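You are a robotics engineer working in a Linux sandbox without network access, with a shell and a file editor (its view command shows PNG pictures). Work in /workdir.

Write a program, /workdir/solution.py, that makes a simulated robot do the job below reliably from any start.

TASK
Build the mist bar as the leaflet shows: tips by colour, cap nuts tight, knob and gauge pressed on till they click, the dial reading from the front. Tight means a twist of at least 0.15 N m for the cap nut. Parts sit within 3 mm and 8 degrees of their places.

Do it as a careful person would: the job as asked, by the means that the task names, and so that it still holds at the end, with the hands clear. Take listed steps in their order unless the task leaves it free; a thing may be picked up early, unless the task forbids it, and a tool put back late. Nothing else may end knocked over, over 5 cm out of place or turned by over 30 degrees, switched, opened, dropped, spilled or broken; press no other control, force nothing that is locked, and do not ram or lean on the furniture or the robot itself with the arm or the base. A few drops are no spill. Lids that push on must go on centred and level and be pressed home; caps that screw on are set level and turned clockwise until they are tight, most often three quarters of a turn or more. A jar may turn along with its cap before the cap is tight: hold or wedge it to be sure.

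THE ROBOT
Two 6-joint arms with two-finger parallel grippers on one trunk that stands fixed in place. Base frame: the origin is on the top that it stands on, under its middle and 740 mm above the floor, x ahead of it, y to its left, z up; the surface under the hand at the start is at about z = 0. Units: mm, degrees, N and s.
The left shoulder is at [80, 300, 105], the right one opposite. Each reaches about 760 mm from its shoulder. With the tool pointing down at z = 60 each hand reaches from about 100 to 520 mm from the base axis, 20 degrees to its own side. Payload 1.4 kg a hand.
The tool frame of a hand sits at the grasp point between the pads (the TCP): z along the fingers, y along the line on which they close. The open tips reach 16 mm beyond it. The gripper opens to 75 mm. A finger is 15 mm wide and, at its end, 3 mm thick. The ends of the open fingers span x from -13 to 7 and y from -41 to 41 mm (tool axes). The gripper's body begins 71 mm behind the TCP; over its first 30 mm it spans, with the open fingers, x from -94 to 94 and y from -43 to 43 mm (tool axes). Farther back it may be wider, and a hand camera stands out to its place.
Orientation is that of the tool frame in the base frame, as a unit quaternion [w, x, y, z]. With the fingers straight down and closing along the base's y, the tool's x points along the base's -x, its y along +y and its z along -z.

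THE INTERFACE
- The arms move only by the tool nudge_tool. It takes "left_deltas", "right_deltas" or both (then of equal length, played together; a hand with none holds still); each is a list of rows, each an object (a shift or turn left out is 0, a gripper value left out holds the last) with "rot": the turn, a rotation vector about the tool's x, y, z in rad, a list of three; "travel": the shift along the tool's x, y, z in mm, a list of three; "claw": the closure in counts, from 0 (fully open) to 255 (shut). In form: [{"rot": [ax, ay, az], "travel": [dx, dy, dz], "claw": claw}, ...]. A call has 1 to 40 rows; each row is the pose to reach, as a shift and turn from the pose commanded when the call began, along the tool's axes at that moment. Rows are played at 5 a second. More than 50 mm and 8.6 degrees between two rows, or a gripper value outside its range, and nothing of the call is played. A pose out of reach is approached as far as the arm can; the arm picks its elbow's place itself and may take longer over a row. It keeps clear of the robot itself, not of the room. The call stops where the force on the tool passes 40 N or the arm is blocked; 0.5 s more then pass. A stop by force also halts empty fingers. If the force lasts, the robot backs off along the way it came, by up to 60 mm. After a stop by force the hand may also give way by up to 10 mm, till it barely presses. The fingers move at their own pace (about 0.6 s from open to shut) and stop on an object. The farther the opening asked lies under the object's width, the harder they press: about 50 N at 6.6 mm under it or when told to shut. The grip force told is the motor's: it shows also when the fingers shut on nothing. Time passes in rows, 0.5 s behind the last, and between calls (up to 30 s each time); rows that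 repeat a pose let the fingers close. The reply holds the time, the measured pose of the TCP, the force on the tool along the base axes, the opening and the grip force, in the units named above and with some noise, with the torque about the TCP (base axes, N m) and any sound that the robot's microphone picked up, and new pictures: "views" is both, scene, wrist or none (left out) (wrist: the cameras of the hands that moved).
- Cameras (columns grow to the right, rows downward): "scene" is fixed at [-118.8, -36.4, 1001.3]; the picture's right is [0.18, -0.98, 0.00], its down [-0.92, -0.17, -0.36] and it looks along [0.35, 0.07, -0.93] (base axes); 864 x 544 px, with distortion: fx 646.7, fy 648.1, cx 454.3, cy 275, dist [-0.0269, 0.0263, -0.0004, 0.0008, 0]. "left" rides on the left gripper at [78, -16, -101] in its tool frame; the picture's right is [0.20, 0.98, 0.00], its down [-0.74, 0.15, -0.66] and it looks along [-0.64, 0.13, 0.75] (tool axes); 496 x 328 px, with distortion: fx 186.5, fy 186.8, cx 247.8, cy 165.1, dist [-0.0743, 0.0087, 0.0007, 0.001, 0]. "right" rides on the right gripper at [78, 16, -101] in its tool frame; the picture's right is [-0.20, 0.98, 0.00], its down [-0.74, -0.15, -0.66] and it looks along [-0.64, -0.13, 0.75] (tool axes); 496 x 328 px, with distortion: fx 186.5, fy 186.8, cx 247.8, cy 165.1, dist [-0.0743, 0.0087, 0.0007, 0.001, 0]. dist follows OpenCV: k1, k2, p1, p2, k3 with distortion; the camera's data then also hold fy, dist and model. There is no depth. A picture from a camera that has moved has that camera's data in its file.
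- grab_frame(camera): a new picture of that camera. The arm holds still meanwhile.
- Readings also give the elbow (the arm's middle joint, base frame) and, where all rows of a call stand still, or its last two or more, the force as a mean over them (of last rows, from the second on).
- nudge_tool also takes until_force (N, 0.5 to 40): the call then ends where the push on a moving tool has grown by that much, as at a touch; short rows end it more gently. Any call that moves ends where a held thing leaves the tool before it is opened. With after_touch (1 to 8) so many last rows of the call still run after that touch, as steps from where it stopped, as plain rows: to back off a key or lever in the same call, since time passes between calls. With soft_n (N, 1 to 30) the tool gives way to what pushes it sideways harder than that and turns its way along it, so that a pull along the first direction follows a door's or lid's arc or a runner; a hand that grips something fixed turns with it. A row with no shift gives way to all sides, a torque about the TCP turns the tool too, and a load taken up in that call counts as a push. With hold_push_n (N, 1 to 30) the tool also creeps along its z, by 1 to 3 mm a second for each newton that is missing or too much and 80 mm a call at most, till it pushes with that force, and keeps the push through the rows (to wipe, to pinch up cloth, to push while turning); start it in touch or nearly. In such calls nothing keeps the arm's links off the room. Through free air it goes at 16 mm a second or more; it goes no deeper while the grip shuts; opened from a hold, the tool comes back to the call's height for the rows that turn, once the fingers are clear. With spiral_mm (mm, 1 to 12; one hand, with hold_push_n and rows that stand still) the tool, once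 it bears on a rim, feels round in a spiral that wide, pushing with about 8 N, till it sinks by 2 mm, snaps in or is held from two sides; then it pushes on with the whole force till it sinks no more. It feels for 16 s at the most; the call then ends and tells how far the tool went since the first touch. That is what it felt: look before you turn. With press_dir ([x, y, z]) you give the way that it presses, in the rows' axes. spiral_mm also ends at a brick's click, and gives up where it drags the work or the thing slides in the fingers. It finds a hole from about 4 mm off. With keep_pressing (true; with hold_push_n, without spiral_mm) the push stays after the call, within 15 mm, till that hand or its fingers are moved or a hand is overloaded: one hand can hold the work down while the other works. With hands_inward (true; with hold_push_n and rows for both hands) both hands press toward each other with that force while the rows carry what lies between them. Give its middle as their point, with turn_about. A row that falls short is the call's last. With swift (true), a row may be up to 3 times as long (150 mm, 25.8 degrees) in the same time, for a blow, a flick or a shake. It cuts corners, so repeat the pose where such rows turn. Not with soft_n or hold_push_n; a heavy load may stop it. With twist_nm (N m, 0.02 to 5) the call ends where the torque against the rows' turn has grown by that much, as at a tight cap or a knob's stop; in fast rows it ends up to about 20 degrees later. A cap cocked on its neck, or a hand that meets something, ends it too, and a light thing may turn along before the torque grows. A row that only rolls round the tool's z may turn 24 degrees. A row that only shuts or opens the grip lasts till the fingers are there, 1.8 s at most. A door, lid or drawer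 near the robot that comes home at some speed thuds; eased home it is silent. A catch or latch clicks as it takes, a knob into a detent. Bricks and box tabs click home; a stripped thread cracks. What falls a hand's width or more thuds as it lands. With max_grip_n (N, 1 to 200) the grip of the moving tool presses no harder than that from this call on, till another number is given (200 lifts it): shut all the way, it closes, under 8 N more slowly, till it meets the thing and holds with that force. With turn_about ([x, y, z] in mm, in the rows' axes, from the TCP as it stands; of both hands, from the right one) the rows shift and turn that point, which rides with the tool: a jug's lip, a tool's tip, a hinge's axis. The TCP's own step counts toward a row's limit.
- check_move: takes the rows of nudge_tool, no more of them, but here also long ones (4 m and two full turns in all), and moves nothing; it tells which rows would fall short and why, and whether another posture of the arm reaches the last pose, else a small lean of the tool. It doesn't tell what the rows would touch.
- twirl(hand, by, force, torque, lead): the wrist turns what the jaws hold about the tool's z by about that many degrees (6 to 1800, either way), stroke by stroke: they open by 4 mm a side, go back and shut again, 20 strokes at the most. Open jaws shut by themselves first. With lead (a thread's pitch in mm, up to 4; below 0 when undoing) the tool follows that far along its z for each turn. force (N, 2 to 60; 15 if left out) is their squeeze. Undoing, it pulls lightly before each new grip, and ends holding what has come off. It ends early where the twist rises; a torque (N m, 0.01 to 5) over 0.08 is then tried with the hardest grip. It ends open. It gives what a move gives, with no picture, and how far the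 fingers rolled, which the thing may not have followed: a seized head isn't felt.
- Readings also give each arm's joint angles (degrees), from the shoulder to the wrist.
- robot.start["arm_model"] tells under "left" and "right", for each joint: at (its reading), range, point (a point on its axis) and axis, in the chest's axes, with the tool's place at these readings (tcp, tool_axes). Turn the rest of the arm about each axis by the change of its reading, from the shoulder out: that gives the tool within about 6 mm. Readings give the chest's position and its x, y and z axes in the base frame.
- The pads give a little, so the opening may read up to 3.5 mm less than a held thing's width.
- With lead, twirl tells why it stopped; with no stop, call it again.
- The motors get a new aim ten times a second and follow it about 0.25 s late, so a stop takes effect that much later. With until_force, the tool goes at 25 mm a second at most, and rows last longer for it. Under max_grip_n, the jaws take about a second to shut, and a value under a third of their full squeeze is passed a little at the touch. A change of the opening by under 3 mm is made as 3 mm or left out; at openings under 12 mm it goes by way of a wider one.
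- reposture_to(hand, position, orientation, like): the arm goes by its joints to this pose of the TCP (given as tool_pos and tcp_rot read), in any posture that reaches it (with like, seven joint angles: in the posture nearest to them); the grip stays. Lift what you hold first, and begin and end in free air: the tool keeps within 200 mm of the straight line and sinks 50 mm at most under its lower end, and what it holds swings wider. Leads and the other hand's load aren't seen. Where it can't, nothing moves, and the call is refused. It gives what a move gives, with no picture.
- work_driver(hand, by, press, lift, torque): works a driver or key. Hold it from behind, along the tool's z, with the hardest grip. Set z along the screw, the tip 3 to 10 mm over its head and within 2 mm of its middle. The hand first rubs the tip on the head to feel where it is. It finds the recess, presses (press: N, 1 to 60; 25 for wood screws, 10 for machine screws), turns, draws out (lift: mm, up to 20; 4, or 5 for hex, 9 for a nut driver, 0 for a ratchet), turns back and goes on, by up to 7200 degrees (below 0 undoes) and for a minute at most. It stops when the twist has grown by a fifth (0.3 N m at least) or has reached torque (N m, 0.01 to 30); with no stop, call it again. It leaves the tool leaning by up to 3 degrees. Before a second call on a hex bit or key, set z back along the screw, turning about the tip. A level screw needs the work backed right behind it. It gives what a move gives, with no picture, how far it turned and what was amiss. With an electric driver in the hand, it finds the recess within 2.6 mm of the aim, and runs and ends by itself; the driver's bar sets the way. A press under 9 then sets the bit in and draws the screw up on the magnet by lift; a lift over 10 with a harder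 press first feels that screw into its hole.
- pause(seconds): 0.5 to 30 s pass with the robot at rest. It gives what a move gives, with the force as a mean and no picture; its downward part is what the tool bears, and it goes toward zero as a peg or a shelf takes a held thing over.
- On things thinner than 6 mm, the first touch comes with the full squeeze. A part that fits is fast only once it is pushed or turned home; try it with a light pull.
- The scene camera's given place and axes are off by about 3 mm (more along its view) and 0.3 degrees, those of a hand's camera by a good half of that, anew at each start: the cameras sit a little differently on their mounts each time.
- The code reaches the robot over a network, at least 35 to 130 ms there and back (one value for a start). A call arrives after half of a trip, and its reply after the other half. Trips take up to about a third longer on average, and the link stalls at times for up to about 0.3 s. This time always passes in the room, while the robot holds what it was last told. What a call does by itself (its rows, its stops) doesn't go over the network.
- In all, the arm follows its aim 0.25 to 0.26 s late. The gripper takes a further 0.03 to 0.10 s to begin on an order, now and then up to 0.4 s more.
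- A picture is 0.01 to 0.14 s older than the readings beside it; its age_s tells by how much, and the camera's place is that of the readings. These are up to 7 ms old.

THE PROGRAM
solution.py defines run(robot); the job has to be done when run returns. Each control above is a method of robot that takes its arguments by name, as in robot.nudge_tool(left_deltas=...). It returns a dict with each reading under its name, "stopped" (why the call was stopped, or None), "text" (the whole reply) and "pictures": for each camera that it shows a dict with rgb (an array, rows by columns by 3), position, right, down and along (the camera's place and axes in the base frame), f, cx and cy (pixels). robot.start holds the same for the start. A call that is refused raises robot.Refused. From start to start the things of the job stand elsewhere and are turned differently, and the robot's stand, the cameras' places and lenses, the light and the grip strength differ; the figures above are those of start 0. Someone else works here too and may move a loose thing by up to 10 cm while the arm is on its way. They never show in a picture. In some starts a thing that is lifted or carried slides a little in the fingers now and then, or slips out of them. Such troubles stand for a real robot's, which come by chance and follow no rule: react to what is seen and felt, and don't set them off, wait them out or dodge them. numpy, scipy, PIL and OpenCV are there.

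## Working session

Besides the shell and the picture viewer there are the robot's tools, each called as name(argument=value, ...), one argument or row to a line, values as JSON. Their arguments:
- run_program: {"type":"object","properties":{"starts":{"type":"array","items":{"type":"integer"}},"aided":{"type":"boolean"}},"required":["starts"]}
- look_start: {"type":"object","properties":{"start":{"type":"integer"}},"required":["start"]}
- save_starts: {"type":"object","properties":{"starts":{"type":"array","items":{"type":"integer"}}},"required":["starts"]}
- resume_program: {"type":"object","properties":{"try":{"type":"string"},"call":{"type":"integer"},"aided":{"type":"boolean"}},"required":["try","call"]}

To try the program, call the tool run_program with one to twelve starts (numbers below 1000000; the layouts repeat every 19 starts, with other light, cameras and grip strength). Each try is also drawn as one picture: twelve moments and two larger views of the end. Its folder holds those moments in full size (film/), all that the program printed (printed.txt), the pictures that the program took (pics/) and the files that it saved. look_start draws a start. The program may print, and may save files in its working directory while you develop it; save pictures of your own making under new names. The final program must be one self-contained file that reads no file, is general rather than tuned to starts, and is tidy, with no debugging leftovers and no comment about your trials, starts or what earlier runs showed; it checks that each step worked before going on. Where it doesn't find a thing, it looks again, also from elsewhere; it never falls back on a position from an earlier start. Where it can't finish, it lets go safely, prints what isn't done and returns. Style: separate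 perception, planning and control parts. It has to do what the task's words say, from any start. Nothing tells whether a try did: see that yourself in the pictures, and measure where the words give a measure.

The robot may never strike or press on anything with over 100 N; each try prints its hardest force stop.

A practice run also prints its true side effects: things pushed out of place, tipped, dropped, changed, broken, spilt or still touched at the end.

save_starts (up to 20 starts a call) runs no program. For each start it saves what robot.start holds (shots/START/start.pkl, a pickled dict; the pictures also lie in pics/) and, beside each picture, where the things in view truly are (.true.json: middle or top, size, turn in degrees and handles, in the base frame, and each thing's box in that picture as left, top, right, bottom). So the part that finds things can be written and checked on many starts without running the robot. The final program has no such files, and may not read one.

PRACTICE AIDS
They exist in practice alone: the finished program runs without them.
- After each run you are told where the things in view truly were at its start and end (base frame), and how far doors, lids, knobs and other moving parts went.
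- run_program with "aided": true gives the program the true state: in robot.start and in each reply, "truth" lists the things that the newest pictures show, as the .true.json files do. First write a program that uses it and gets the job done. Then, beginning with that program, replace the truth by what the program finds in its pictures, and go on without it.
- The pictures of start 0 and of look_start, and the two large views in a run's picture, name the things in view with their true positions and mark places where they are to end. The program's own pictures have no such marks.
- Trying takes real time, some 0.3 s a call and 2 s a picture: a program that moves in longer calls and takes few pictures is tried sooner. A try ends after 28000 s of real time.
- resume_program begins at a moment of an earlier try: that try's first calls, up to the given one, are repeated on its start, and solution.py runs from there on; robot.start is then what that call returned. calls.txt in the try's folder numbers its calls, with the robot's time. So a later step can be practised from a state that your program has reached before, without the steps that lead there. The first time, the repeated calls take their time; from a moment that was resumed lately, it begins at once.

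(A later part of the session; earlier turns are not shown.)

run_program(
  starts=[71,72,73,74,75,76,77,78,79,80],
  aided=false,
)

```text
start 71: the program ran to its end; ended at 1207 s after 696 calls; force stops 0; side effects: none; picture: runs/045_start71/film.png
truly, at the start (base frame, mm): green strainer middle [282.0, 129.0, 18.0], turned -11.0 degrees; black seal middle [171.0, 297.0, 14.0], turned -94.0 degrees; red spray tip middle [234.0, -234.0, 13.0], turned -89.0 degrees; green strainer middle [474.0, 98.0, 18.0], turned 11.0 degrees; black seal middle [167.0, 242.0, 14.0], turned -94.0 degrees; yellow spray tip middle [232.0, -124.0, 13.0], turned -89.0 degrees; green strainer middle [165.0, 40.0, 18.0], turned 10.0 degrees; black seal middle [163.0, 187.0, 14.0], turned -94.0 degrees; blue spray tip middle [248.0, -188.0, 13.0], turned 92.0 degrees; brass valve spool middle [124.0, 10.0, 19.0], turned 115.0 degrees; cap nut middle [306.0, 174.0, 13.0], turned -86.0 degrees; cap nut middle [254.0, 68.0, 13.0], turned -103.0 degrees; cap nut middle [242.0, -44.0, 13.0], turned -103.0 degrees; orange valve knob middle [334.0, 279.0, 9.0], turned -131.0 degrees; pressure gauge middle [293.0, -218.0, 23.0], turned -89.0 degrees; tip board middle [265.0, -178.0, 7.0], turned -89.0 degrees
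truly, at the end (base frame, mm): red spray tip middle [376.0, 100.0, 66.0], turned -19.0 degrees; yellow spray tip middle [377.0, 40.0, 66.0], turned -80.0 degrees; blue spray tip middle [377.0, -20.0, 66.0], turned 133.0 degrees; cap nut middle [377.0, 100.0, 51.0], turned -120.0 degrees; cap nut middle [377.0, -20.0, 51.0], turned -149.0 degrees; cap nut middle [377.0, 40.0, 51.0], turned -150.0 degrees; orange valve knob middle [377.0, 165.0, 57.0], turned -147.0 degrees; pressure gauge middle [377.0, -85.0, 53.0], turned -89.0 degrees; strainer board middle [193.0, 240.0, 9.0], turned -94.0 degrees; tip board middle [265.0, -178.0, 7.0], turned -89.0 degrees

start 72: the program ran to its end; ended at 1526 s after 856 calls; force stops 1, the hardest at 40 N; side effects: none; picture: runs/045_start72/film.png
truly, at the start (base frame, mm): green strainer middle [155.0, 194.0, 18.0], turned -177.0 degrees; black seal middle [232.0, 245.0, 14.0], turned -90.0 degrees; red spray tip middle [155.0, -241.0, 13.0], turned -152.0 degrees; green strainer middle [195.0, 9.0, 18.0], turned 89.0 degrees; black seal middle [232.0, 190.0, 14.0], turned -90.0 degrees; yellow spray tip middle [176.0, -65.0, 9.0], turned -82.0 degrees; green strainer middle [375.0, 212.0, 18.0], turned -165.0 degrees; black seal middle [232.0, 135.0, 14.0], turned -90.0 degrees; blue spray tip middle [179.0, -216.0, 13.0], turned -115.0 degrees; brass valve spool middle [160.0, 131.0, 19.0], turned -12.0 degrees; cap nut middle [291.0, 54.0, 13.0], turned -100.0 degrees; cap nut middle [283.0, 1.0, 13.0], turned -76.0 degrees; cap nut middle [288.0, -67.0, 13.0], turned -75.0 degrees; orange valve knob middle [392.0, 276.0, 9.0], turned -105.0 degrees; pressure gauge middle [216.0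, -278.0, 23.0], turned -115.0 degrees; strainer board middle [258.0, 190.0, 9.0], turned -90.0 degrees
truly, at the end (base frame, mm): blue spray tip middle [377.0, -70.0, 66.0], turned 120.0 degrees; cap nut middle [377.0, -70.0, 51.0], turned -158.0 degrees; cap nut middle [377.0, -10.0, 51.0], turned -132.0 degrees; pressure gauge middle [377.0, -135.0, 53.0], turned -89.0 degrees; tip board middle [208.0, -230.0, 7.0], turned -115.0 degrees; leaflet middle [586.0, 108.0, 133.0], turned -80.0 degrees
Trying again, as the right hand was stopped in row 3 (right hand): the force on the tool passed its limit at 40 N (the readings are from after the stop); the commanded pose is now the measured one.

start 73: the program ran to its end; ended at 1306 s after 769 calls; force stops 0; side effects: none; picture: runs/045_start73/film.png
truly, at the start (base frame, mm): green strainer middle [395.0, 123.0, 18.0], turned 84.0 degrees; black seal middle [154.0, 238.0, 14.0], turned -95.0 degrees; red spray tip middle [180.0, -275.0, 13.0], turned -88.0 degrees; green strainer middle [92.0, -76.0, 18.0], turned -159.0 degrees; black seal middle [149.0, 183.0, 14.0], turned -95.0 degrees; yellow spray tip middle [161.0, -69.0, 9.0], turned 72.0 degrees; green strainer middle [287.0, -104.0, 18.0], turned 158.0 degrees; black seal middle [144.0, 129.0, 14.0], turned -95.0 degrees; blue spray tip middle [198.0, -237.0, 13.0], turned 92.0 degrees; brass valve spool middle [324.0, -225.0, 19.0], turned -30.0 degrees; cap nut middle [171.0, 46.0, 13.0], turned -114.0 degrees; cap nut middle [191.0, -15.0, 13.0], turned -83.0 degrees; cap nut middle [255.0, -51.0, 13.0], turned -91.0 degrees; orange valve knob middle [298.0, 239.0, 9.0], turned 119.0 degrees; pressure gauge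 middle [240.0, -258.0, 23.0], turned -88.0 degrees; tip board middle [210.0, -219.0, 7.0], turned -88.0 degrees
truly, at the end (base frame, mm): red spray tip middle [327.0, 51.0, 66.0], turned -11.0 degrees; yellow spray tip middle [327.0, -10.0, 66.0], turned 61.0 degrees; blue spray tip middle [327.0, -70.0, 66.0], turned 165.0 degrees; cap nut middle [327.0, -10.0, 51.0], turned -121.0 degrees; cap nut middle [327.0, 50.0, 51.0], turned -27.0 degrees; cap nut middle [327.0, -70.0, 51.0], turned -158.0 degrees; orange valve knob middle [327.0, 115.0, 57.0], turned 89.0 degrees; pressure gauge middle [327.0, -135.0, 53.0], turned -90.0 degrees; tip board middle [210.0, -219.0, 7.0], turned -88.0 degrees; strainer board middle [175.0, 181.0, 9.0], turned -95.0 degrees

start 74: the program ran to its end; ended at 1306 s after 752 calls; force stops 0; side effects: none; picture: runs/045_start74/film.png
truly, at the start (base frame, mm): green strainer middle [242.0, -187.0, 18.0], turned -21.0 degrees; red spray tip middle [284.0, -379.0, 13.0], turned -99.0 degrees; green strainer middle [366.0, 173.0, 18.0], turned -162.0 degrees; yellow spray tip middle [304.0, -256.0, 13.0], turned -124.0 degrees; green strainer middle [281.0, -207.0, 18.0], turned -28.0 degrees; blue spray tip middle [292.0, -325.0, 13.0], turned -99.0 degrees; brass valve spool middle [185.0, -394.0, 19.0], turned 136.0 degrees; cap nut middle [270.0, 5.0, 13.0], turned -105.0 degrees; cap nut middle [294.0, -54.0, 13.0], turned -114.0 degrees; cap nut middle [258.0, -135.0, 13.0], turned -26.0 degrees; orange valve knob middle [319.0, 241.0, 9.0], turned 88.0 degrees; pressure gauge middle [345.0, -374.0, 23.0], turned -99.0 degrees; tip board middle [324.0, -330.0, 7.0], turned -99.0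 degrees; strainer board middle [209.0, 137.0, 9.0], turned -111.0 degrees; leaflet middle [615.0, 10.0, 133.0], turned -92.0 degrees
truly, at the end (base frame, mm): red spray tip middle [376.0, 0.0, 66.0], turned -59.0 degrees; yellow spray tip middle [377.0, -60.0, 66.0], turned -66.0 degrees; blue spray tip middle [376.0, -120.0, 66.0], turned -57.0 degrees; cap nut middle [377.0, 0.0, 51.0], turned -175.0 degrees; cap nut middle [377.0, -120.0, 51.0], turned 165.0 degrees; cap nut middle [377.0, -60.0, 51.0], turned 0.0 degrees; orange valve knob middle [377.0, 65.0, 57.0], turned -30.0 degrees; pressure gauge middle [377.0, -185.0, 53.0], turned -90.0 degrees; tip board middle [324.0, -330.0, 7.0], turned -99.0 degrees; strainer board middle [209.0, 137.0, 9.0], turned -111.0 degrees
Trying again, as the knob is not where it was.

start 75: the program ran to its end; ended at 1181 s after 698 calls; force stops 0; side effects: none; picture: runs/045_start75/film.png
truly, at the start (base frame, mm): black seal middle [189.0, 101.0, 14.0], turned -86.0 degrees; red spray tip middle [192.0, -427.0, 13.0], turned 167.0 degrees; green strainer middle [139.0, -22.0, 18.0], turned 68.0 degrees; black seal middle [193.0, 46.0, 14.0], turned -86.0 degrees; yellow spray tip middle [189.0, -340.0, 13.0], turned -80.0 degrees; green strainer middle [372.0, 4.0, 18.0], turned -160.0 degrees; black seal middle [196.0, -8.0, 14.0], turned -86.0 degrees; blue spray tip middle [198.0, -394.0, 13.0], turned -80.0 degrees; brass valve spool middle [120.0, -120.0, 19.0], turned 92.0 degrees; cap nut middle [252.0, -137.0, 13.0], turned -96.0 degrees; cap nut middle [247.0, -259.0, 13.0], turned -96.0 degrees; orange valve knob middle [353.0, 217.0, 9.0], turned -82.0 degrees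; pressure gauge middle [264.0, -423.0, 23.0], turned -80.0 degrees; leaflet middle [531.0, -229.0, 133.0], turned -85.0 degrees; tip board middle [230.0, -388.0, 7.0], turned -80.0 degrees; strainer board middle [218.0, 48.0, 9.0], turned -86.0 degrees
truly, at the end (base frame, mm): red spray tip middle [326.0, -100.0, 66.0], turned -106.0 degrees; yellow spray tip middle [326.0, -160.0, 66.0], turned 7.0 degrees; blue spray tip middle [327.0, -220.0, 66.0], turned -12.0 degrees; cap nut middle [327.0, -100.0, 51.0], turned -123.0 degrees; cap nut middle [327.0, -160.0, 51.0], turned -123.0 degrees; cap nut middle [327.0, -220.0, 51.0], turned -143.0 degrees; orange valve knob middle [327.0, -35.0, 57.0], turned -112.0 degrees; pressure gauge middle [327.0, -285.0, 53.0], turned -90.0 degrees; tip board middle [230.0, -388.0, 7.0], turned -80.0 degrees; leaflet middle [531.0, -229.0, 133.0], turned -85.0 degrees; strainer board middle [218.0, 48.0, 9.0], turned -86.0 degrees

start 76: the program ran to its end; ended at 1309 s after 756 calls; force stops 0; side effects: none; picture: runs/045_start76/film.png
truly, at the start (base frame, mm): green strainer middle [447.0, 53.0, 18.0], turned 67.0 degrees; black seal middle [138.0, 180.0, 14.0], turned -104.0 degrees; red spray tip middle [247.0, -274.0, 13.0], turned -104.0 degrees; green strainer middle [157.0, 232.0, 8.0], turned 3.0 degrees; black seal middle [124.0, 127.0, 14.0], turned -104.0 degrees; yellow spray tip middle [274.0, -187.0, 13.0], turned 83.0 degrees; green strainer middle [334.0, 148.0, 18.0], turned -13.0 degrees; black seal middle [110.0, 74.0, 14.0], turned -104.0 degrees; blue spray tip middle [260.0, -221.0, 13.0], turned -104.0 degrees; brass valve spool middle [188.0, -139.0,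 19.0], turned 89.0 degrees; cap nut middle [277.0, 121.0, 13.0], turned -172.0 degrees; cap nut middle [277.0, 33.0, 13.0], turned -97.0 degrees; cap nut middle [252.0, -33.0, 13.0], turned 89.0 degrees; orange valve knob middle [387.0, 363.0, 9.0], turned 127.0 degrees; pressure gauge middle [309.0, -274.0, 23.0], turned -104.0 degrees; tip board middle [291.0, -229.0, 7.0], turned -104.0 degrees
truly, at the end (base frame, mm): red spray tip middle [376.0, 100.0, 66.0], turned -15.0 degrees; yellow spray tip middle [376.0, 40.0, 66.0], turned 82.0 degrees; blue spray tip middle [377.0, -20.0, 66.0], turned -64.0 degrees; cap nut middle [377.0, 100.0, 51.0], turned 163.0 degrees; cap nut middle [377.0, -20.0, 51.0], turned 179.0 degrees; cap nut middle [377.0, 40.0, 51.0], turned 90.0 degrees; orange valve knob middle [377.0, 165.0, 57.0], turned 97.0 degrees; pressure gauge middle [377.0, -85.0, 53.0], turned -90.0 degrees; tip board middle [291.0, -229.0, 7.0], turned -104.0 degrees; strainer board middle [149.0, 120.0, 9.0], turned -105.0 degrees; leaflet middle [576.0, 98.0, 133.0], turned -89.0 degrees

start 77: the program ran to its end; ended at 1208 s after 719 calls; force stops 0; side effects: none; picture: runs/045_start77/film.png
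truly, at the start (base frame, mm): green strainer middle [434.0, 304.0, 18.0], turned -176.0 degrees; black seal middle [232.0, 195.0, 14.0], turned -90.0 degrees; red spray tip middle [319.0, -376.0, 13.0], turned -111.0 degrees; green strainer middle [109.0, 73.0, 18.0], turned -130.0 degrees; yellow spray tip middle [138.0, -48.0, 9.0], turned 26.0 degrees; green strainer middle [429.0, 164.0, 18.0], turned 99.0 degrees; blue spray tip middle [338.0, -324.0, 13.0], turned -111.0 degrees; brass valve spool middle [407.0, 92.0, 19.0], turned 137.0 degrees; cap nut middle [218.0, -3.0, 13.0], turned -151.0 degrees; cap nut middle [301.0, -69.0, 13.0], turned -87.0 degrees; cap nut middle [195.0, -59.0, 13.0], turned -86.0 degrees; orange valve knob middle [367.0, 204.0, 9.0], turned 110.0 degrees; pressure gauge middle [380.0, -383.0, 23.0], turned -111.0 degrees; tip board middle [368.0, -335.0, 7.0], turned -111.0 degrees; strainer board middle [258.0, 140.0, 9.0], turned -90.0 degrees; leaflet middle [578.0, 25.0, 133.0], turned -88.0 degrees
truly, at the end (base frame, mm): red spray tip middle [377.0, 1.0, 66.0], turned -70.0 degrees; yellow spray tip middle [377.0, -60.0, 66.0], turned -24.0 degrees; blue spray tip middle [377.0, -120.0, 66.0], turned -98.0 degrees; cap nut middle [377.0, 0.0, 51.0], turned 169.0 degrees; cap nut middle [377.0, -120.0, 51.0], turned -144.0 degrees; cap nut middle [377.0, -60.0, 51.0], turned -169.0 degrees; orange valve knob middle [377.0, 65.0, 57.0], turned 35.0 degrees; pressure gauge middle [377.0, -185.0, 53.0], turned -90.0 degrees; tip board middle [368.0, -335.0, 7.0], turned -111.0 degrees; strainer board middle [258.0, 140.0, 9.0], turned -90.0 degrees

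start 78: the program ran to its end; ended at 1402 s after 777 calls; force stops 0; side effects: none; picture: runs/045_start78/film.png
truly, at the start (base frame, mm): green strainer middle [224.0, 445.0, 18.0], turned 172.0 degrees; black seal middle [171.0, 293.0, 14.0], turned -86.0 degrees; red spray tip middle [201.0, -269.0, 13.0], turned -65.0 degrees; green strainer middle [281.0, 72.0, 18.0], turned 92.0 degrees; black seal middle [175.0, 238.0, 14.0], turned -86.0 degrees; yellow spray tip middle [155.0, -169.0, 13.0], turned -65.0 degrees; green strainer middle [399.0, 184.0, 18.0], turned -116.0 degrees; black seal middle [179.0, 183.0, 14.0], turned -86.0 degrees; brass valve spool middle [262.0, 33.0, 19.0], turned -176.0 degrees; cap nut middle [222.0, 103.0, 13.0], turned 81.0 degrees; cap nut middle [193.0, 44.0, 13.0], turned -98.0 degrees; cap nut middle [183.0, -43.0, 13.0], turned -111.0 degrees; orange valve knob middle [402.0, 328.0, 9.0], turned 136.0 degrees; pressure gauge middle [249.0, -231.0, 23.0], turned -65.0 degrees; leaflet middle [512.0, -76.0, 133.0], turned -99.0 degrees; tip board middle [207.0, -206.0, 7.0], turned -65.0 degrees
truly, at the end (base frame, mm): red spray tip middle [326.0, 100.0, 66.0], turned -98.0 degrees; yellow spray tip middle [327.0, 40.0, 66.0], turned -38.0 degrees; blue spray tip middle [327.0, -20.0, 66.0], turned -171.0 degrees; cap nut middle [327.0, 40.0, 51.0], turned 16.0 degrees; cap nut middle [327.0, 100.0, 51.0], turned -77.0 degrees; cap nut middle [327.0, -20.0, 51.0], turned -165.0 degrees; orange valve knob middle [327.0, 165.0, 57.0], turned 91.0 degrees; strainer board middle [200.0, 240.0, 9.0], turned -86.0 degrees; tip board middle [207.0, -206.0, 7.0], turned -65.0 degrees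; leaflet middle [512.0, -76.0, 133.0], turned -99.0 degrees
Trying again, as the seal jams.

start 79: the program ran to its end; ended at 1281 s after 764 calls; force stops 0; side effects: none; picture: runs/045_start79/film.png
truly, at the start (base frame, mm): green strainer middle [140.0, 105.0, 18.0], turned 82.0 degrees; black seal middle [240.0, 125.0, 14.0], turned -101.0 degrees; red spray tip middle [282.0, -473.0, 13.0], turned -96.0 degrees; green strainer middle [129.0, -39.0, 18.0], turned 82.0 degrees; black seal middle [230.0, 71.0, 14.0], turned -101.0 degrees; yellow spray tip middle [294.0, -364.0, 13.0], turned -96.0 degrees; green strainer middle [133.0, 147.0, 18.0], turned 0.0 degrees; blue spray tip middle [288.0, -418.0, 13.0], turned -96.0 degrees; brass valve spool middle [174.0, -210.0, 19.0], turned 177.0 degrees; cap nut middle [261.0, -152.0, 13.0], turned -139.0 degrees; cap nut middle [312.0, -243.0, 13.0], turned -90.0 degrees; orange valve knob middle [397.0, 112.0, 9.0], turned 27.0 degrees; pressure gauge middle [343.0, -465.0, 23.0], turned -96.0 degrees; leaflet middle [534.0, -223.0, 133.0], turned -96.0 degrees; tip board middle [320.0, -422.0, 7.0], turned -96.0 degrees; strainer board middle [255.0, 66.0, 9.0], turned -101.0 degrees
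truly, at the end (base frame, mm): red spray tip middle [377.0, -101.0, 66.0], turned 5.0 degrees; yellow spray tip middle [377.0, -160.0, 66.0], turned -113.0 degrees; blue spray tip middle [377.0, -221.0, 66.0], turned -53.0 degrees; cap nut middle [377.0, -100.0, 51.0], turned -14.0 degrees; cap nut middle [377.0, -220.0, 51.0], turned -152.0 degrees; cap nut middle [377.0, -160.0, 51.0], turned -124.0 degrees; orange valve knob middle [377.0, -35.0, 57.0], turned 12.0 degrees; pressure gauge middle [377.0, -285.0, 53.0], turned -90.0 degrees; tip board middle [320.0, -422.0, 7.0], turned -96.0 degrees; strainer board middle [255.0, 66.0, 9.0], turned -101.0 degrees; leaflet middle [534.0, -223.0, 133.0], turned -96.0 degrees
Trying again, as the cap nut is not where it was.

start 80: the program ran to its end; ended at 1333 s after 761 calls; force stops 0; side effects: none; picture: runs/045_start80/film.png
truly, at the start (base frame, mm): green strainer middle [166.0, -16.0, 18.0], turned 154.0 degrees; black seal middle [232.0, 195.0, 14.0], turned -90.0 degrees; red spray tip middle [285.0, -338.0, 13.0], turned -60.0 degrees; green strainer middle [171.0, 225.0, 18.0], turned -173.0 degrees; black seal middle [232.0, 140.0, 14.0], turned -90.0 degrees; yellow spray tip middle [232.0, -261.0, 13.0], turned -101.0 degrees; green strainer middle [101.0, 19.0, 18.0], turned 72.0 degrees; black seal middle [232.0, 85.0, 14.0], turned -90.0 degrees; blue spray tip middle [257.0, -290.0, 13.0], turned -60.0 degrees; brass valve spool middle [176.0, -226.0, 7.0], turned -91.0 degrees; orange valve knob middle [282.0, 307.0, 9.0], turned 5.0 degrees; pressure gauge middle [329.0, -294.0, 23.0], turned -60.0 degrees; tip board middle [284.0, -274.0, 7.0], turned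 -60.0 degrees; strainer board middle [258.0, 140.0, 9.0], turned -90.0 degrees; leaflet middle [600.0, -57.0, 133.0], turned -91.0 degrees
truly, at the end (base frame, mm): red spray tip middle [377.0, 0.0, 66.0], turned -18.0 degrees; yellow spray tip middle [376.0, -60.0, 66.0], turned -115.0 degrees; blue spray tip middle [377.0, -120.0, 66.0], turned 28.0 degrees; cap nut middle [377.0, 0.0, 51.0], turned -178.0 degrees; cap nut middle [377.0, -120.0, 51.0], turned 173.0 degrees; cap nut middle [377.0, -60.0, 51.0], turned -142.0 degrees; orange valve knob middle [377.0, 65.0, 57.0], turned -71.0 degrees; pressure gauge middle [377.0, -185.0, 53.0], turned -90.0 degrees; tip board middle [284.0, -274.0, 7.0], turned -60.0 degrees; strainer board middle [258.0, 140.0, 9.0], turned -90.0 degrees
```

View /workdir/runs/045_start72/film.png

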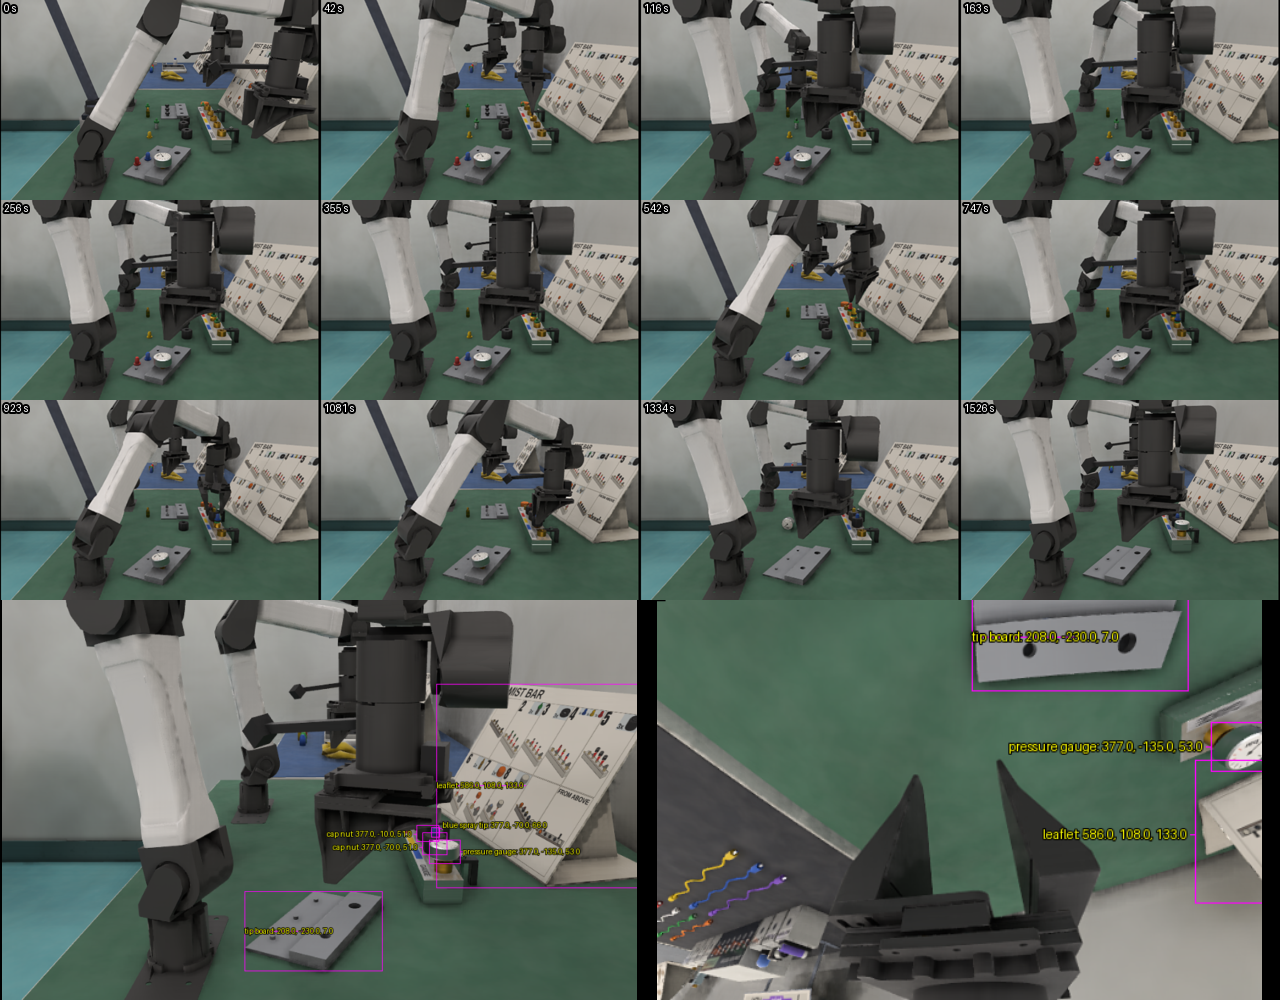

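```bash
cd /workdir; for s in 72 78; do ls runs/045_start$s; ls runs/045_start$s/pics | grep png | tail -4 | tr '\n' ' '; ls runs/045_start$s/film | tr '\n' ' '; done; grep -v "nudge_tool$\|reposture_to$" runs/045_start72/calls.txt | head
```

```text
calls.txt
film
film.png
pics
printed.txt
solution.py
902_right.png 903_right.png 904_right.png 915_right.png 00_0s.png 01_42s.png 02_116s.png 03_163s.png 04_256s.png 05_355s.png 06_542s.png 07_747s.png 08_923s.png 09_1081s.png 10_1334s.png 11_1526s.png calls.txt
film
film.png
pics
printed.txt
solution.py
822_right.png 823_right.png 824_right.png 833_right.png 00_0s.png 01_42s.png 02_116s.png 03_164s.png 04_229s.png 05_319s.png 06_493s.png 07_711s.png 08_876s.png 09_1024s.png 10_1262s.png 11_1402s.png 
```

```bash
cd /workdir; cmp solution.py final.py && echo same; ls runs | tail -12; ls runs/045_start72 runs/045_start72/film; ls runs/045_start72/pics | tail -30; cat runs/045_start72/printed.txt; echo ---; cat runs/045_start78/printed.txt; ls runs/045_start78/pics | tail -20
```

```text
same
044_start69
044_start70
045_start71
045_start72
045_start73
045_start74
045_start75
045_start76
045_start77
045_start78
045_start79
045_start80
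runs/045_start72:
calls.txt
film
film.png
pics
printed.txt
solution.py

runs/045_start72/film:
00_0s.png
01_42s.png
02_116s.png
03_163s.png
04_256s.png
05_355s.png
06_542s.png
07_747s.png
08_923s.png
09_1081s.png
10_1334s.png
11_1526s.png
886_right.json
886_right.png
887_right.json
887_right.png
888_right.json
888_right.png
890_right.json
890_right.png
891_right.json
891_right.png
895_right.json
895_right.png
896_right.json
896_right.png
897_right.json
897_right.png
898_right.json
898_right.png
899_right.json
899_right.png
901_right.json
901_right.png
902_right.json
902_right.png
903_right.json
903_right.png
904_right.json
904_right.png
915_right.json
915_right.png
Trying again, as the right hand was stopped in row 3 (right hand): the force on the tool passed its limit at 40 N (the readings are from after the stop); the commanded pose is now the measured one.
---
Trying again, as the seal jams.
815_right.json
815_right.png
816_right.json
816_right.png
817_right.json
817_right.png
818_right.json
818_right.png
819_right.json
819_right.png
821_right.json
821_right.png
822_right.json
822_right.png
823_right.json
823_right.png
824_right.json
824_right.png
833_right.json
833_right.png
```

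```bash
cd /workdir; ls runs/045_start72/pics | grep scene; ls runs/045_start78/pics | grep scene; tail -40 runs/045_start72/calls.txt | cut -c1-200; cat mont.py
```

```text
000_scene.json
000_scene.png
000_scene.json
000_scene.png
817 1465.6 s nudge_tool
818 1467.2 s nudge_tool
819 1468.0 s nudge_tool
820 1469.6 s nudge_tool
821 1470.6 s nudge_tool
822 1472.2 s nudge_tool
823 1474.1 s nudge_tool
824 1480.4 s nudge_tool
825 1481.2 s reposture_to
826 1482.1 s nudge_tool
827 1484.0 s nudge_tool
828 1485.7 s nudge_tool
829 1487.0 s nudge_tool
830 1487.8 s nudge_tool
831 1489.7 s nudge_tool
832 1491.8 s nudge_tool
833 1494.0 s nudge_tool
834 1494.8 s reposture_to
835 1495.7 s nudge_tool
836 1497.8 s nudge_tool
837 1498.9 s nudge_tool
838 1499.9 s nudge_tool
839 1500.8 s nudge_tool
840 1502.2 s nudge_tool
841 1503.0 s nudge_tool
842 1504.0 s nudge_tool
843 1504.9 s nudge_tool
844 1505.8 s nudge_tool
845 1507.1 s nudge_tool
846 1511.0 s nudge_tool
847 1512.8 s nudge_tool
848 1514.0 s nudge_tool
849 1515.2 s nudge_tool
850 1516.5 s nudge_tool
851 1517.3 s nudge_tool
852 1518.8 s nudge_tool
853 1520.0 s nudge_tool
854 1521.7 s nudge_tool
855 1522.8 s nudge_tool
856 1526.3 s nudge_tool
import sys,cv2,numpy as np,os
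def mont(ims,cols,out,labels=None,rot=False,s=1):
    ims=[im.copy() for im in ims]
    if rot: ims=[np.ascontiguousarray(im[::-1,::-1]) for im in ims]
    if s!=1: ims=[cv2.resize(im,None,fx=s,fy=s,interpolation=cv2.INTER_CUBIC if s>1 else cv2.INTER_AREA) for im in ims]
    H=max(i.shape[0] for i in ims);W=max(i.shape[1] for i in ims)
    ims=[cv2.copyMakeBorder(i,0,H-i.shape[0],0,W-i.shape[1],cv2.BORDER_CONSTANT) for i in ims]
    if labels:
        for im,l in zip(ims,labels): cv2.putText(im,str(l),(3,14),0,.5,(0,255,255),1,cv2.LINE_AA)
    while len(ims)%cols: ims.append(np.zeros_like(ims[0]))
    cv2.imwrite(out,np.vstack([np.hstack(ims[i:i+cols]) for i in range(0,len(ims),cols)]))
if __name__=='__main__':
    fs=sys.argv[3:]
    mont([cv2.imread(f) for f in fs],int(sys.argv[1]),'tmp/m.png',[os.path.basename(f)[:-4] for f in fs],s=float(sys.argv[2]))
```

View /workdir/runs/045_start78/film.png

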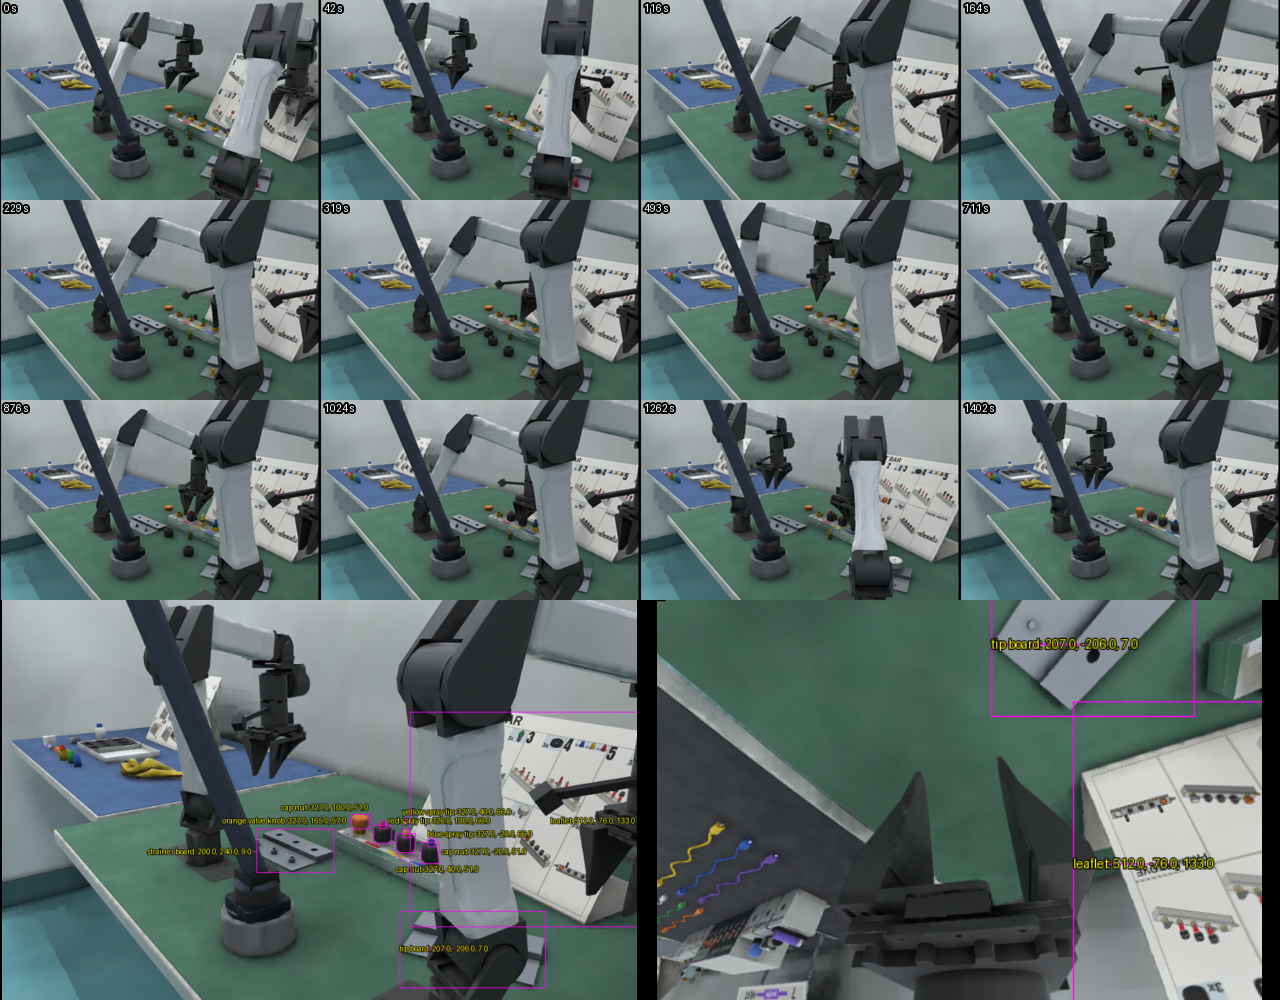

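```bash
cd /workdir; python mont.py 2 1.3 runs/045_start78/pics/{819,822,824,833}_right.png; cp tmp/m.png tmp/m78.png; python mont.py 2 1.3 runs/045_start72/pics/{899,902,904,915}_right.png; cp tmp/m.png tmp/m72.png
```

```text
(no output)
```

View /workdir/tmp/m78.png

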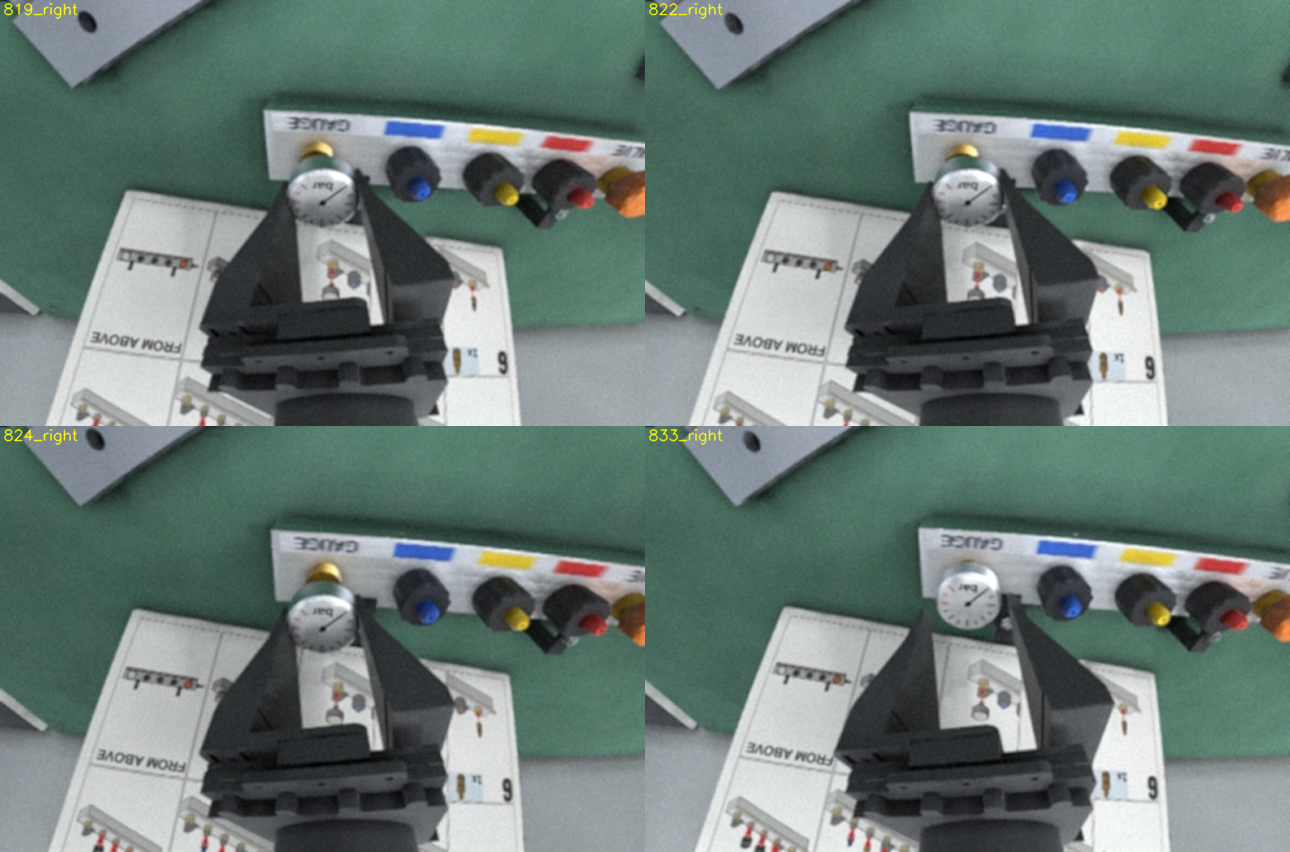

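View /workdir/tmp/m72.png

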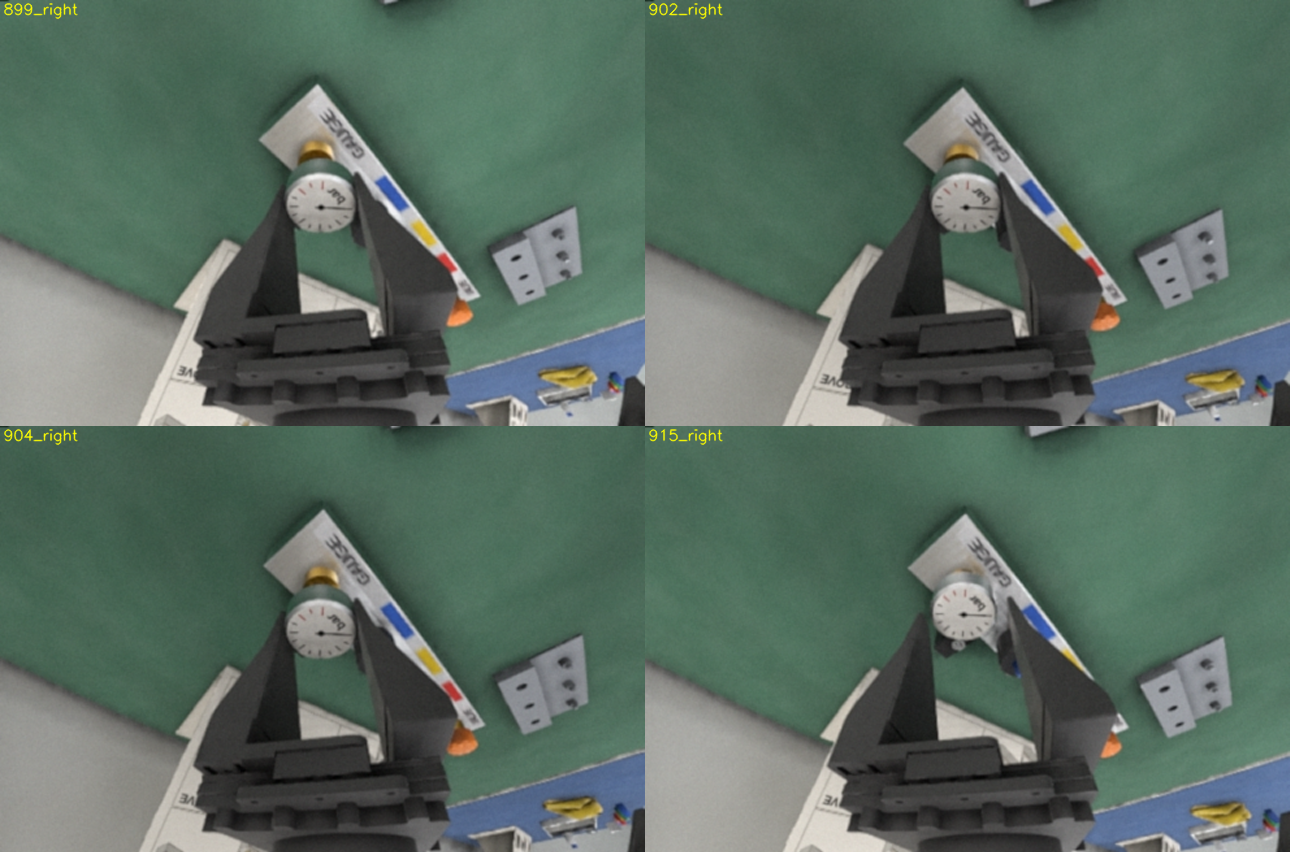

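```bash
cd /workdir; awk '$2>1230 && $2<1470' runs/045_start72/calls.txt | awk '{printf "%s:%s:%s  ", $1,$2,$4}' | fold -w 220; echo; ls runs/045_start72/pics | grep png | awk -F_ '$1>760' | tr '\n' ' '
```

```text
706:1230.4:nudge_tool  707:1231.6:nudge_tool  708:1232.8:nudge_tool  709:1234.0:nudge_tool  710:1235.1:nudge_tool  711:1236.1:nudge_tool  712:1237.3:nudge_tool  713:1239.0:nudge_tool  714:1241.8:nudge_tool  715:1244.4:nu
dge_tool  716:1246.1:nudge_tool  717:1246.9:reposture_to  718:1247.8:nudge_tool  719:1249.4:nudge_tool  720:1251.1:nudge_tool  721:1252.4:nudge_tool  722:1253.3:nudge_tool  723:1255.2:nudge_tool  724:1257.2:nudge_tool  7
25:1259.5:nudge_tool  726:1260.3:reposture_to  727:1261.1:nudge_tool  728:1263.1:nudge_tool  729:1264.6:nudge_tool  730:1265.6:nudge_tool  731:1266.8:nudge_tool  732:1268.1:nudge_tool  733:1269.3:nudge_tool  734:1270.2:n
udge_tool  735:1271.9:nudge_tool  736:1272.7:nudge_tool  737:1273.7:nudge_tool  738:1274.9:nudge_tool  739:1276.1:nudge_tool  740:1277.3:nudge_tool  741:1279.0:nudge_tool  742:1282.8:nudge_tool  743:1283.6:nudge_tool  74
4:1284.6:nudge_tool  745:1285.6:nudge_tool  746:1286.5:nudge_tool  747:1287.7:nudge_tool  748:1289.1:nudge_tool  749:1290.0:nudge_tool  750:1290.9:nudge_tool  751:1292.1:nudge_tool  752:1293.4:nudge_tool  753:1297.2:nudg
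e_tool  754:1299.0:nudge_tool  755:1300.2:nudge_tool  756:1301.5:nudge_tool  757:1302.7:nudge_tool  758:1303.9:nudge_tool  759:1305.1:nudge_tool  760:1306.4:nudge_tool  761:1308.0:nudge_tool  762:1308.8:nudge_tool  763:1
310.5:nudge_tool  764:1313.8:nudge_tool  765:1314.6:reposture_to  766:1315.4:nudge_tool  767:1318.0:nudge_tool  768:1319.2:nudge_tool  769:1320.6:nudge_tool  770:1321.5:nudge_tool  771:1323.0:nudge_tool  772:1324.2:nudge
_tool  773:1326.0:nudge_tool  774:1328.0:nudge_tool  775:1333.5:nudge_tool  776:1336.0:nudge_tool  777:1340.2:nudge_tool  778:1342.2:nudge_tool  779:1345.3:nudge_tool  780:1347.5:nudge_tool  781:1351.3:nudge_tool  782:13
55.6:nudge_tool  783:1357.7:nudge_tool  784:1360.7:nudge_tool  785:1362.9:nudge_tool  786:1367.2:nudge_tool  787:1368.6:nudge_tool  788:1370.9:nudge_tool  789:1375.1:nudge_tool  790:1377.2:nudge_tool  791:1381.8:nudge_to
ol  792:1382.7:nudge_tool  793:1385.7:nudge_tool  794:1388.0:nudge_tool  795:1391.8:nudge_tool  796:1396.1:nudge_tool  797:1398.1:nudge_tool  798:1401.2:nudge_tool  799:1403.4:nudge_tool  800:1437.6:nudge_tool  801:1441.
9:nudge_tool  802:1442.7:reposture_to  803:1443.5:nudge_tool  804:1445.4:nudge_tool  805:1447.1:nudge_tool  806:1448.0:nudge_tool  807:1448.8:nudge_tool  808:1450.1:nudge_tool  809:1450.9:nudge_tool  810:1452.8:nudge_too
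l  811:1454.8:nudge_tool  812:1459.4:nudge_tool  813:1460.3:nudge_tool  814:1461.1:reposture_to  815:1461.9:nudge_tool  816:1464.5:nudge_tool  817:1465.6:nudge_tool  818:1467.2:nudge_tool  819:1468.0:nudge_tool  820:1469
.6:nudge_tool  
770_left.png 775_right.png 776_right.png 777_right.png 779_right.png 780_right.png 784_right.png 785_right.png 787_right.png 788_right.png 789_right.png 790_right.png 791_right.png 792_right.png 794_right.png 795_right.png 796_right.png 797_right.png 798_right.png 801_right.png 802_right.png 803_right.png 804_right.png 805_right.png 806_right.png 807_right.png 808_right.png 809_right.png 824_right.png 825_right.png 831_right.png 832_right.png 833_right.png 835_right.png 836_right.png 837_right.png 838_right.png 839_right.png 840_right.png 841_right.png 842_right.png 843_right.png 844_right.png 846_left.png 847_left.png 848_left.png 849_left.png 851_left.png 852_left.png 853_left.png 854_left.png 855_left.png 856_left.png 857_left.png 858_left.png 863_right.png 864_right.png 865_right.png 866_right.png 867_right.png 869_right.png 870_right.png 875_right.png 876_right.png 882_right.png 883_right.png 886_right.png 887_right.png 888_right.png 890_right.png 891_right.png 895_right.png 896_right.png 897_right.png 898_right.png 899_right.png 901_right.png 902_right.png 903_right.png 904_right.png 915_right.png 
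```

```bash
cd /workdir; python mont.py 4 0.8 runs/045_start72/pics/{805,809,824,825,831,833,835,836,837,838,839,840,841,842,843,844}_right.png
```

```text
(no output)
```

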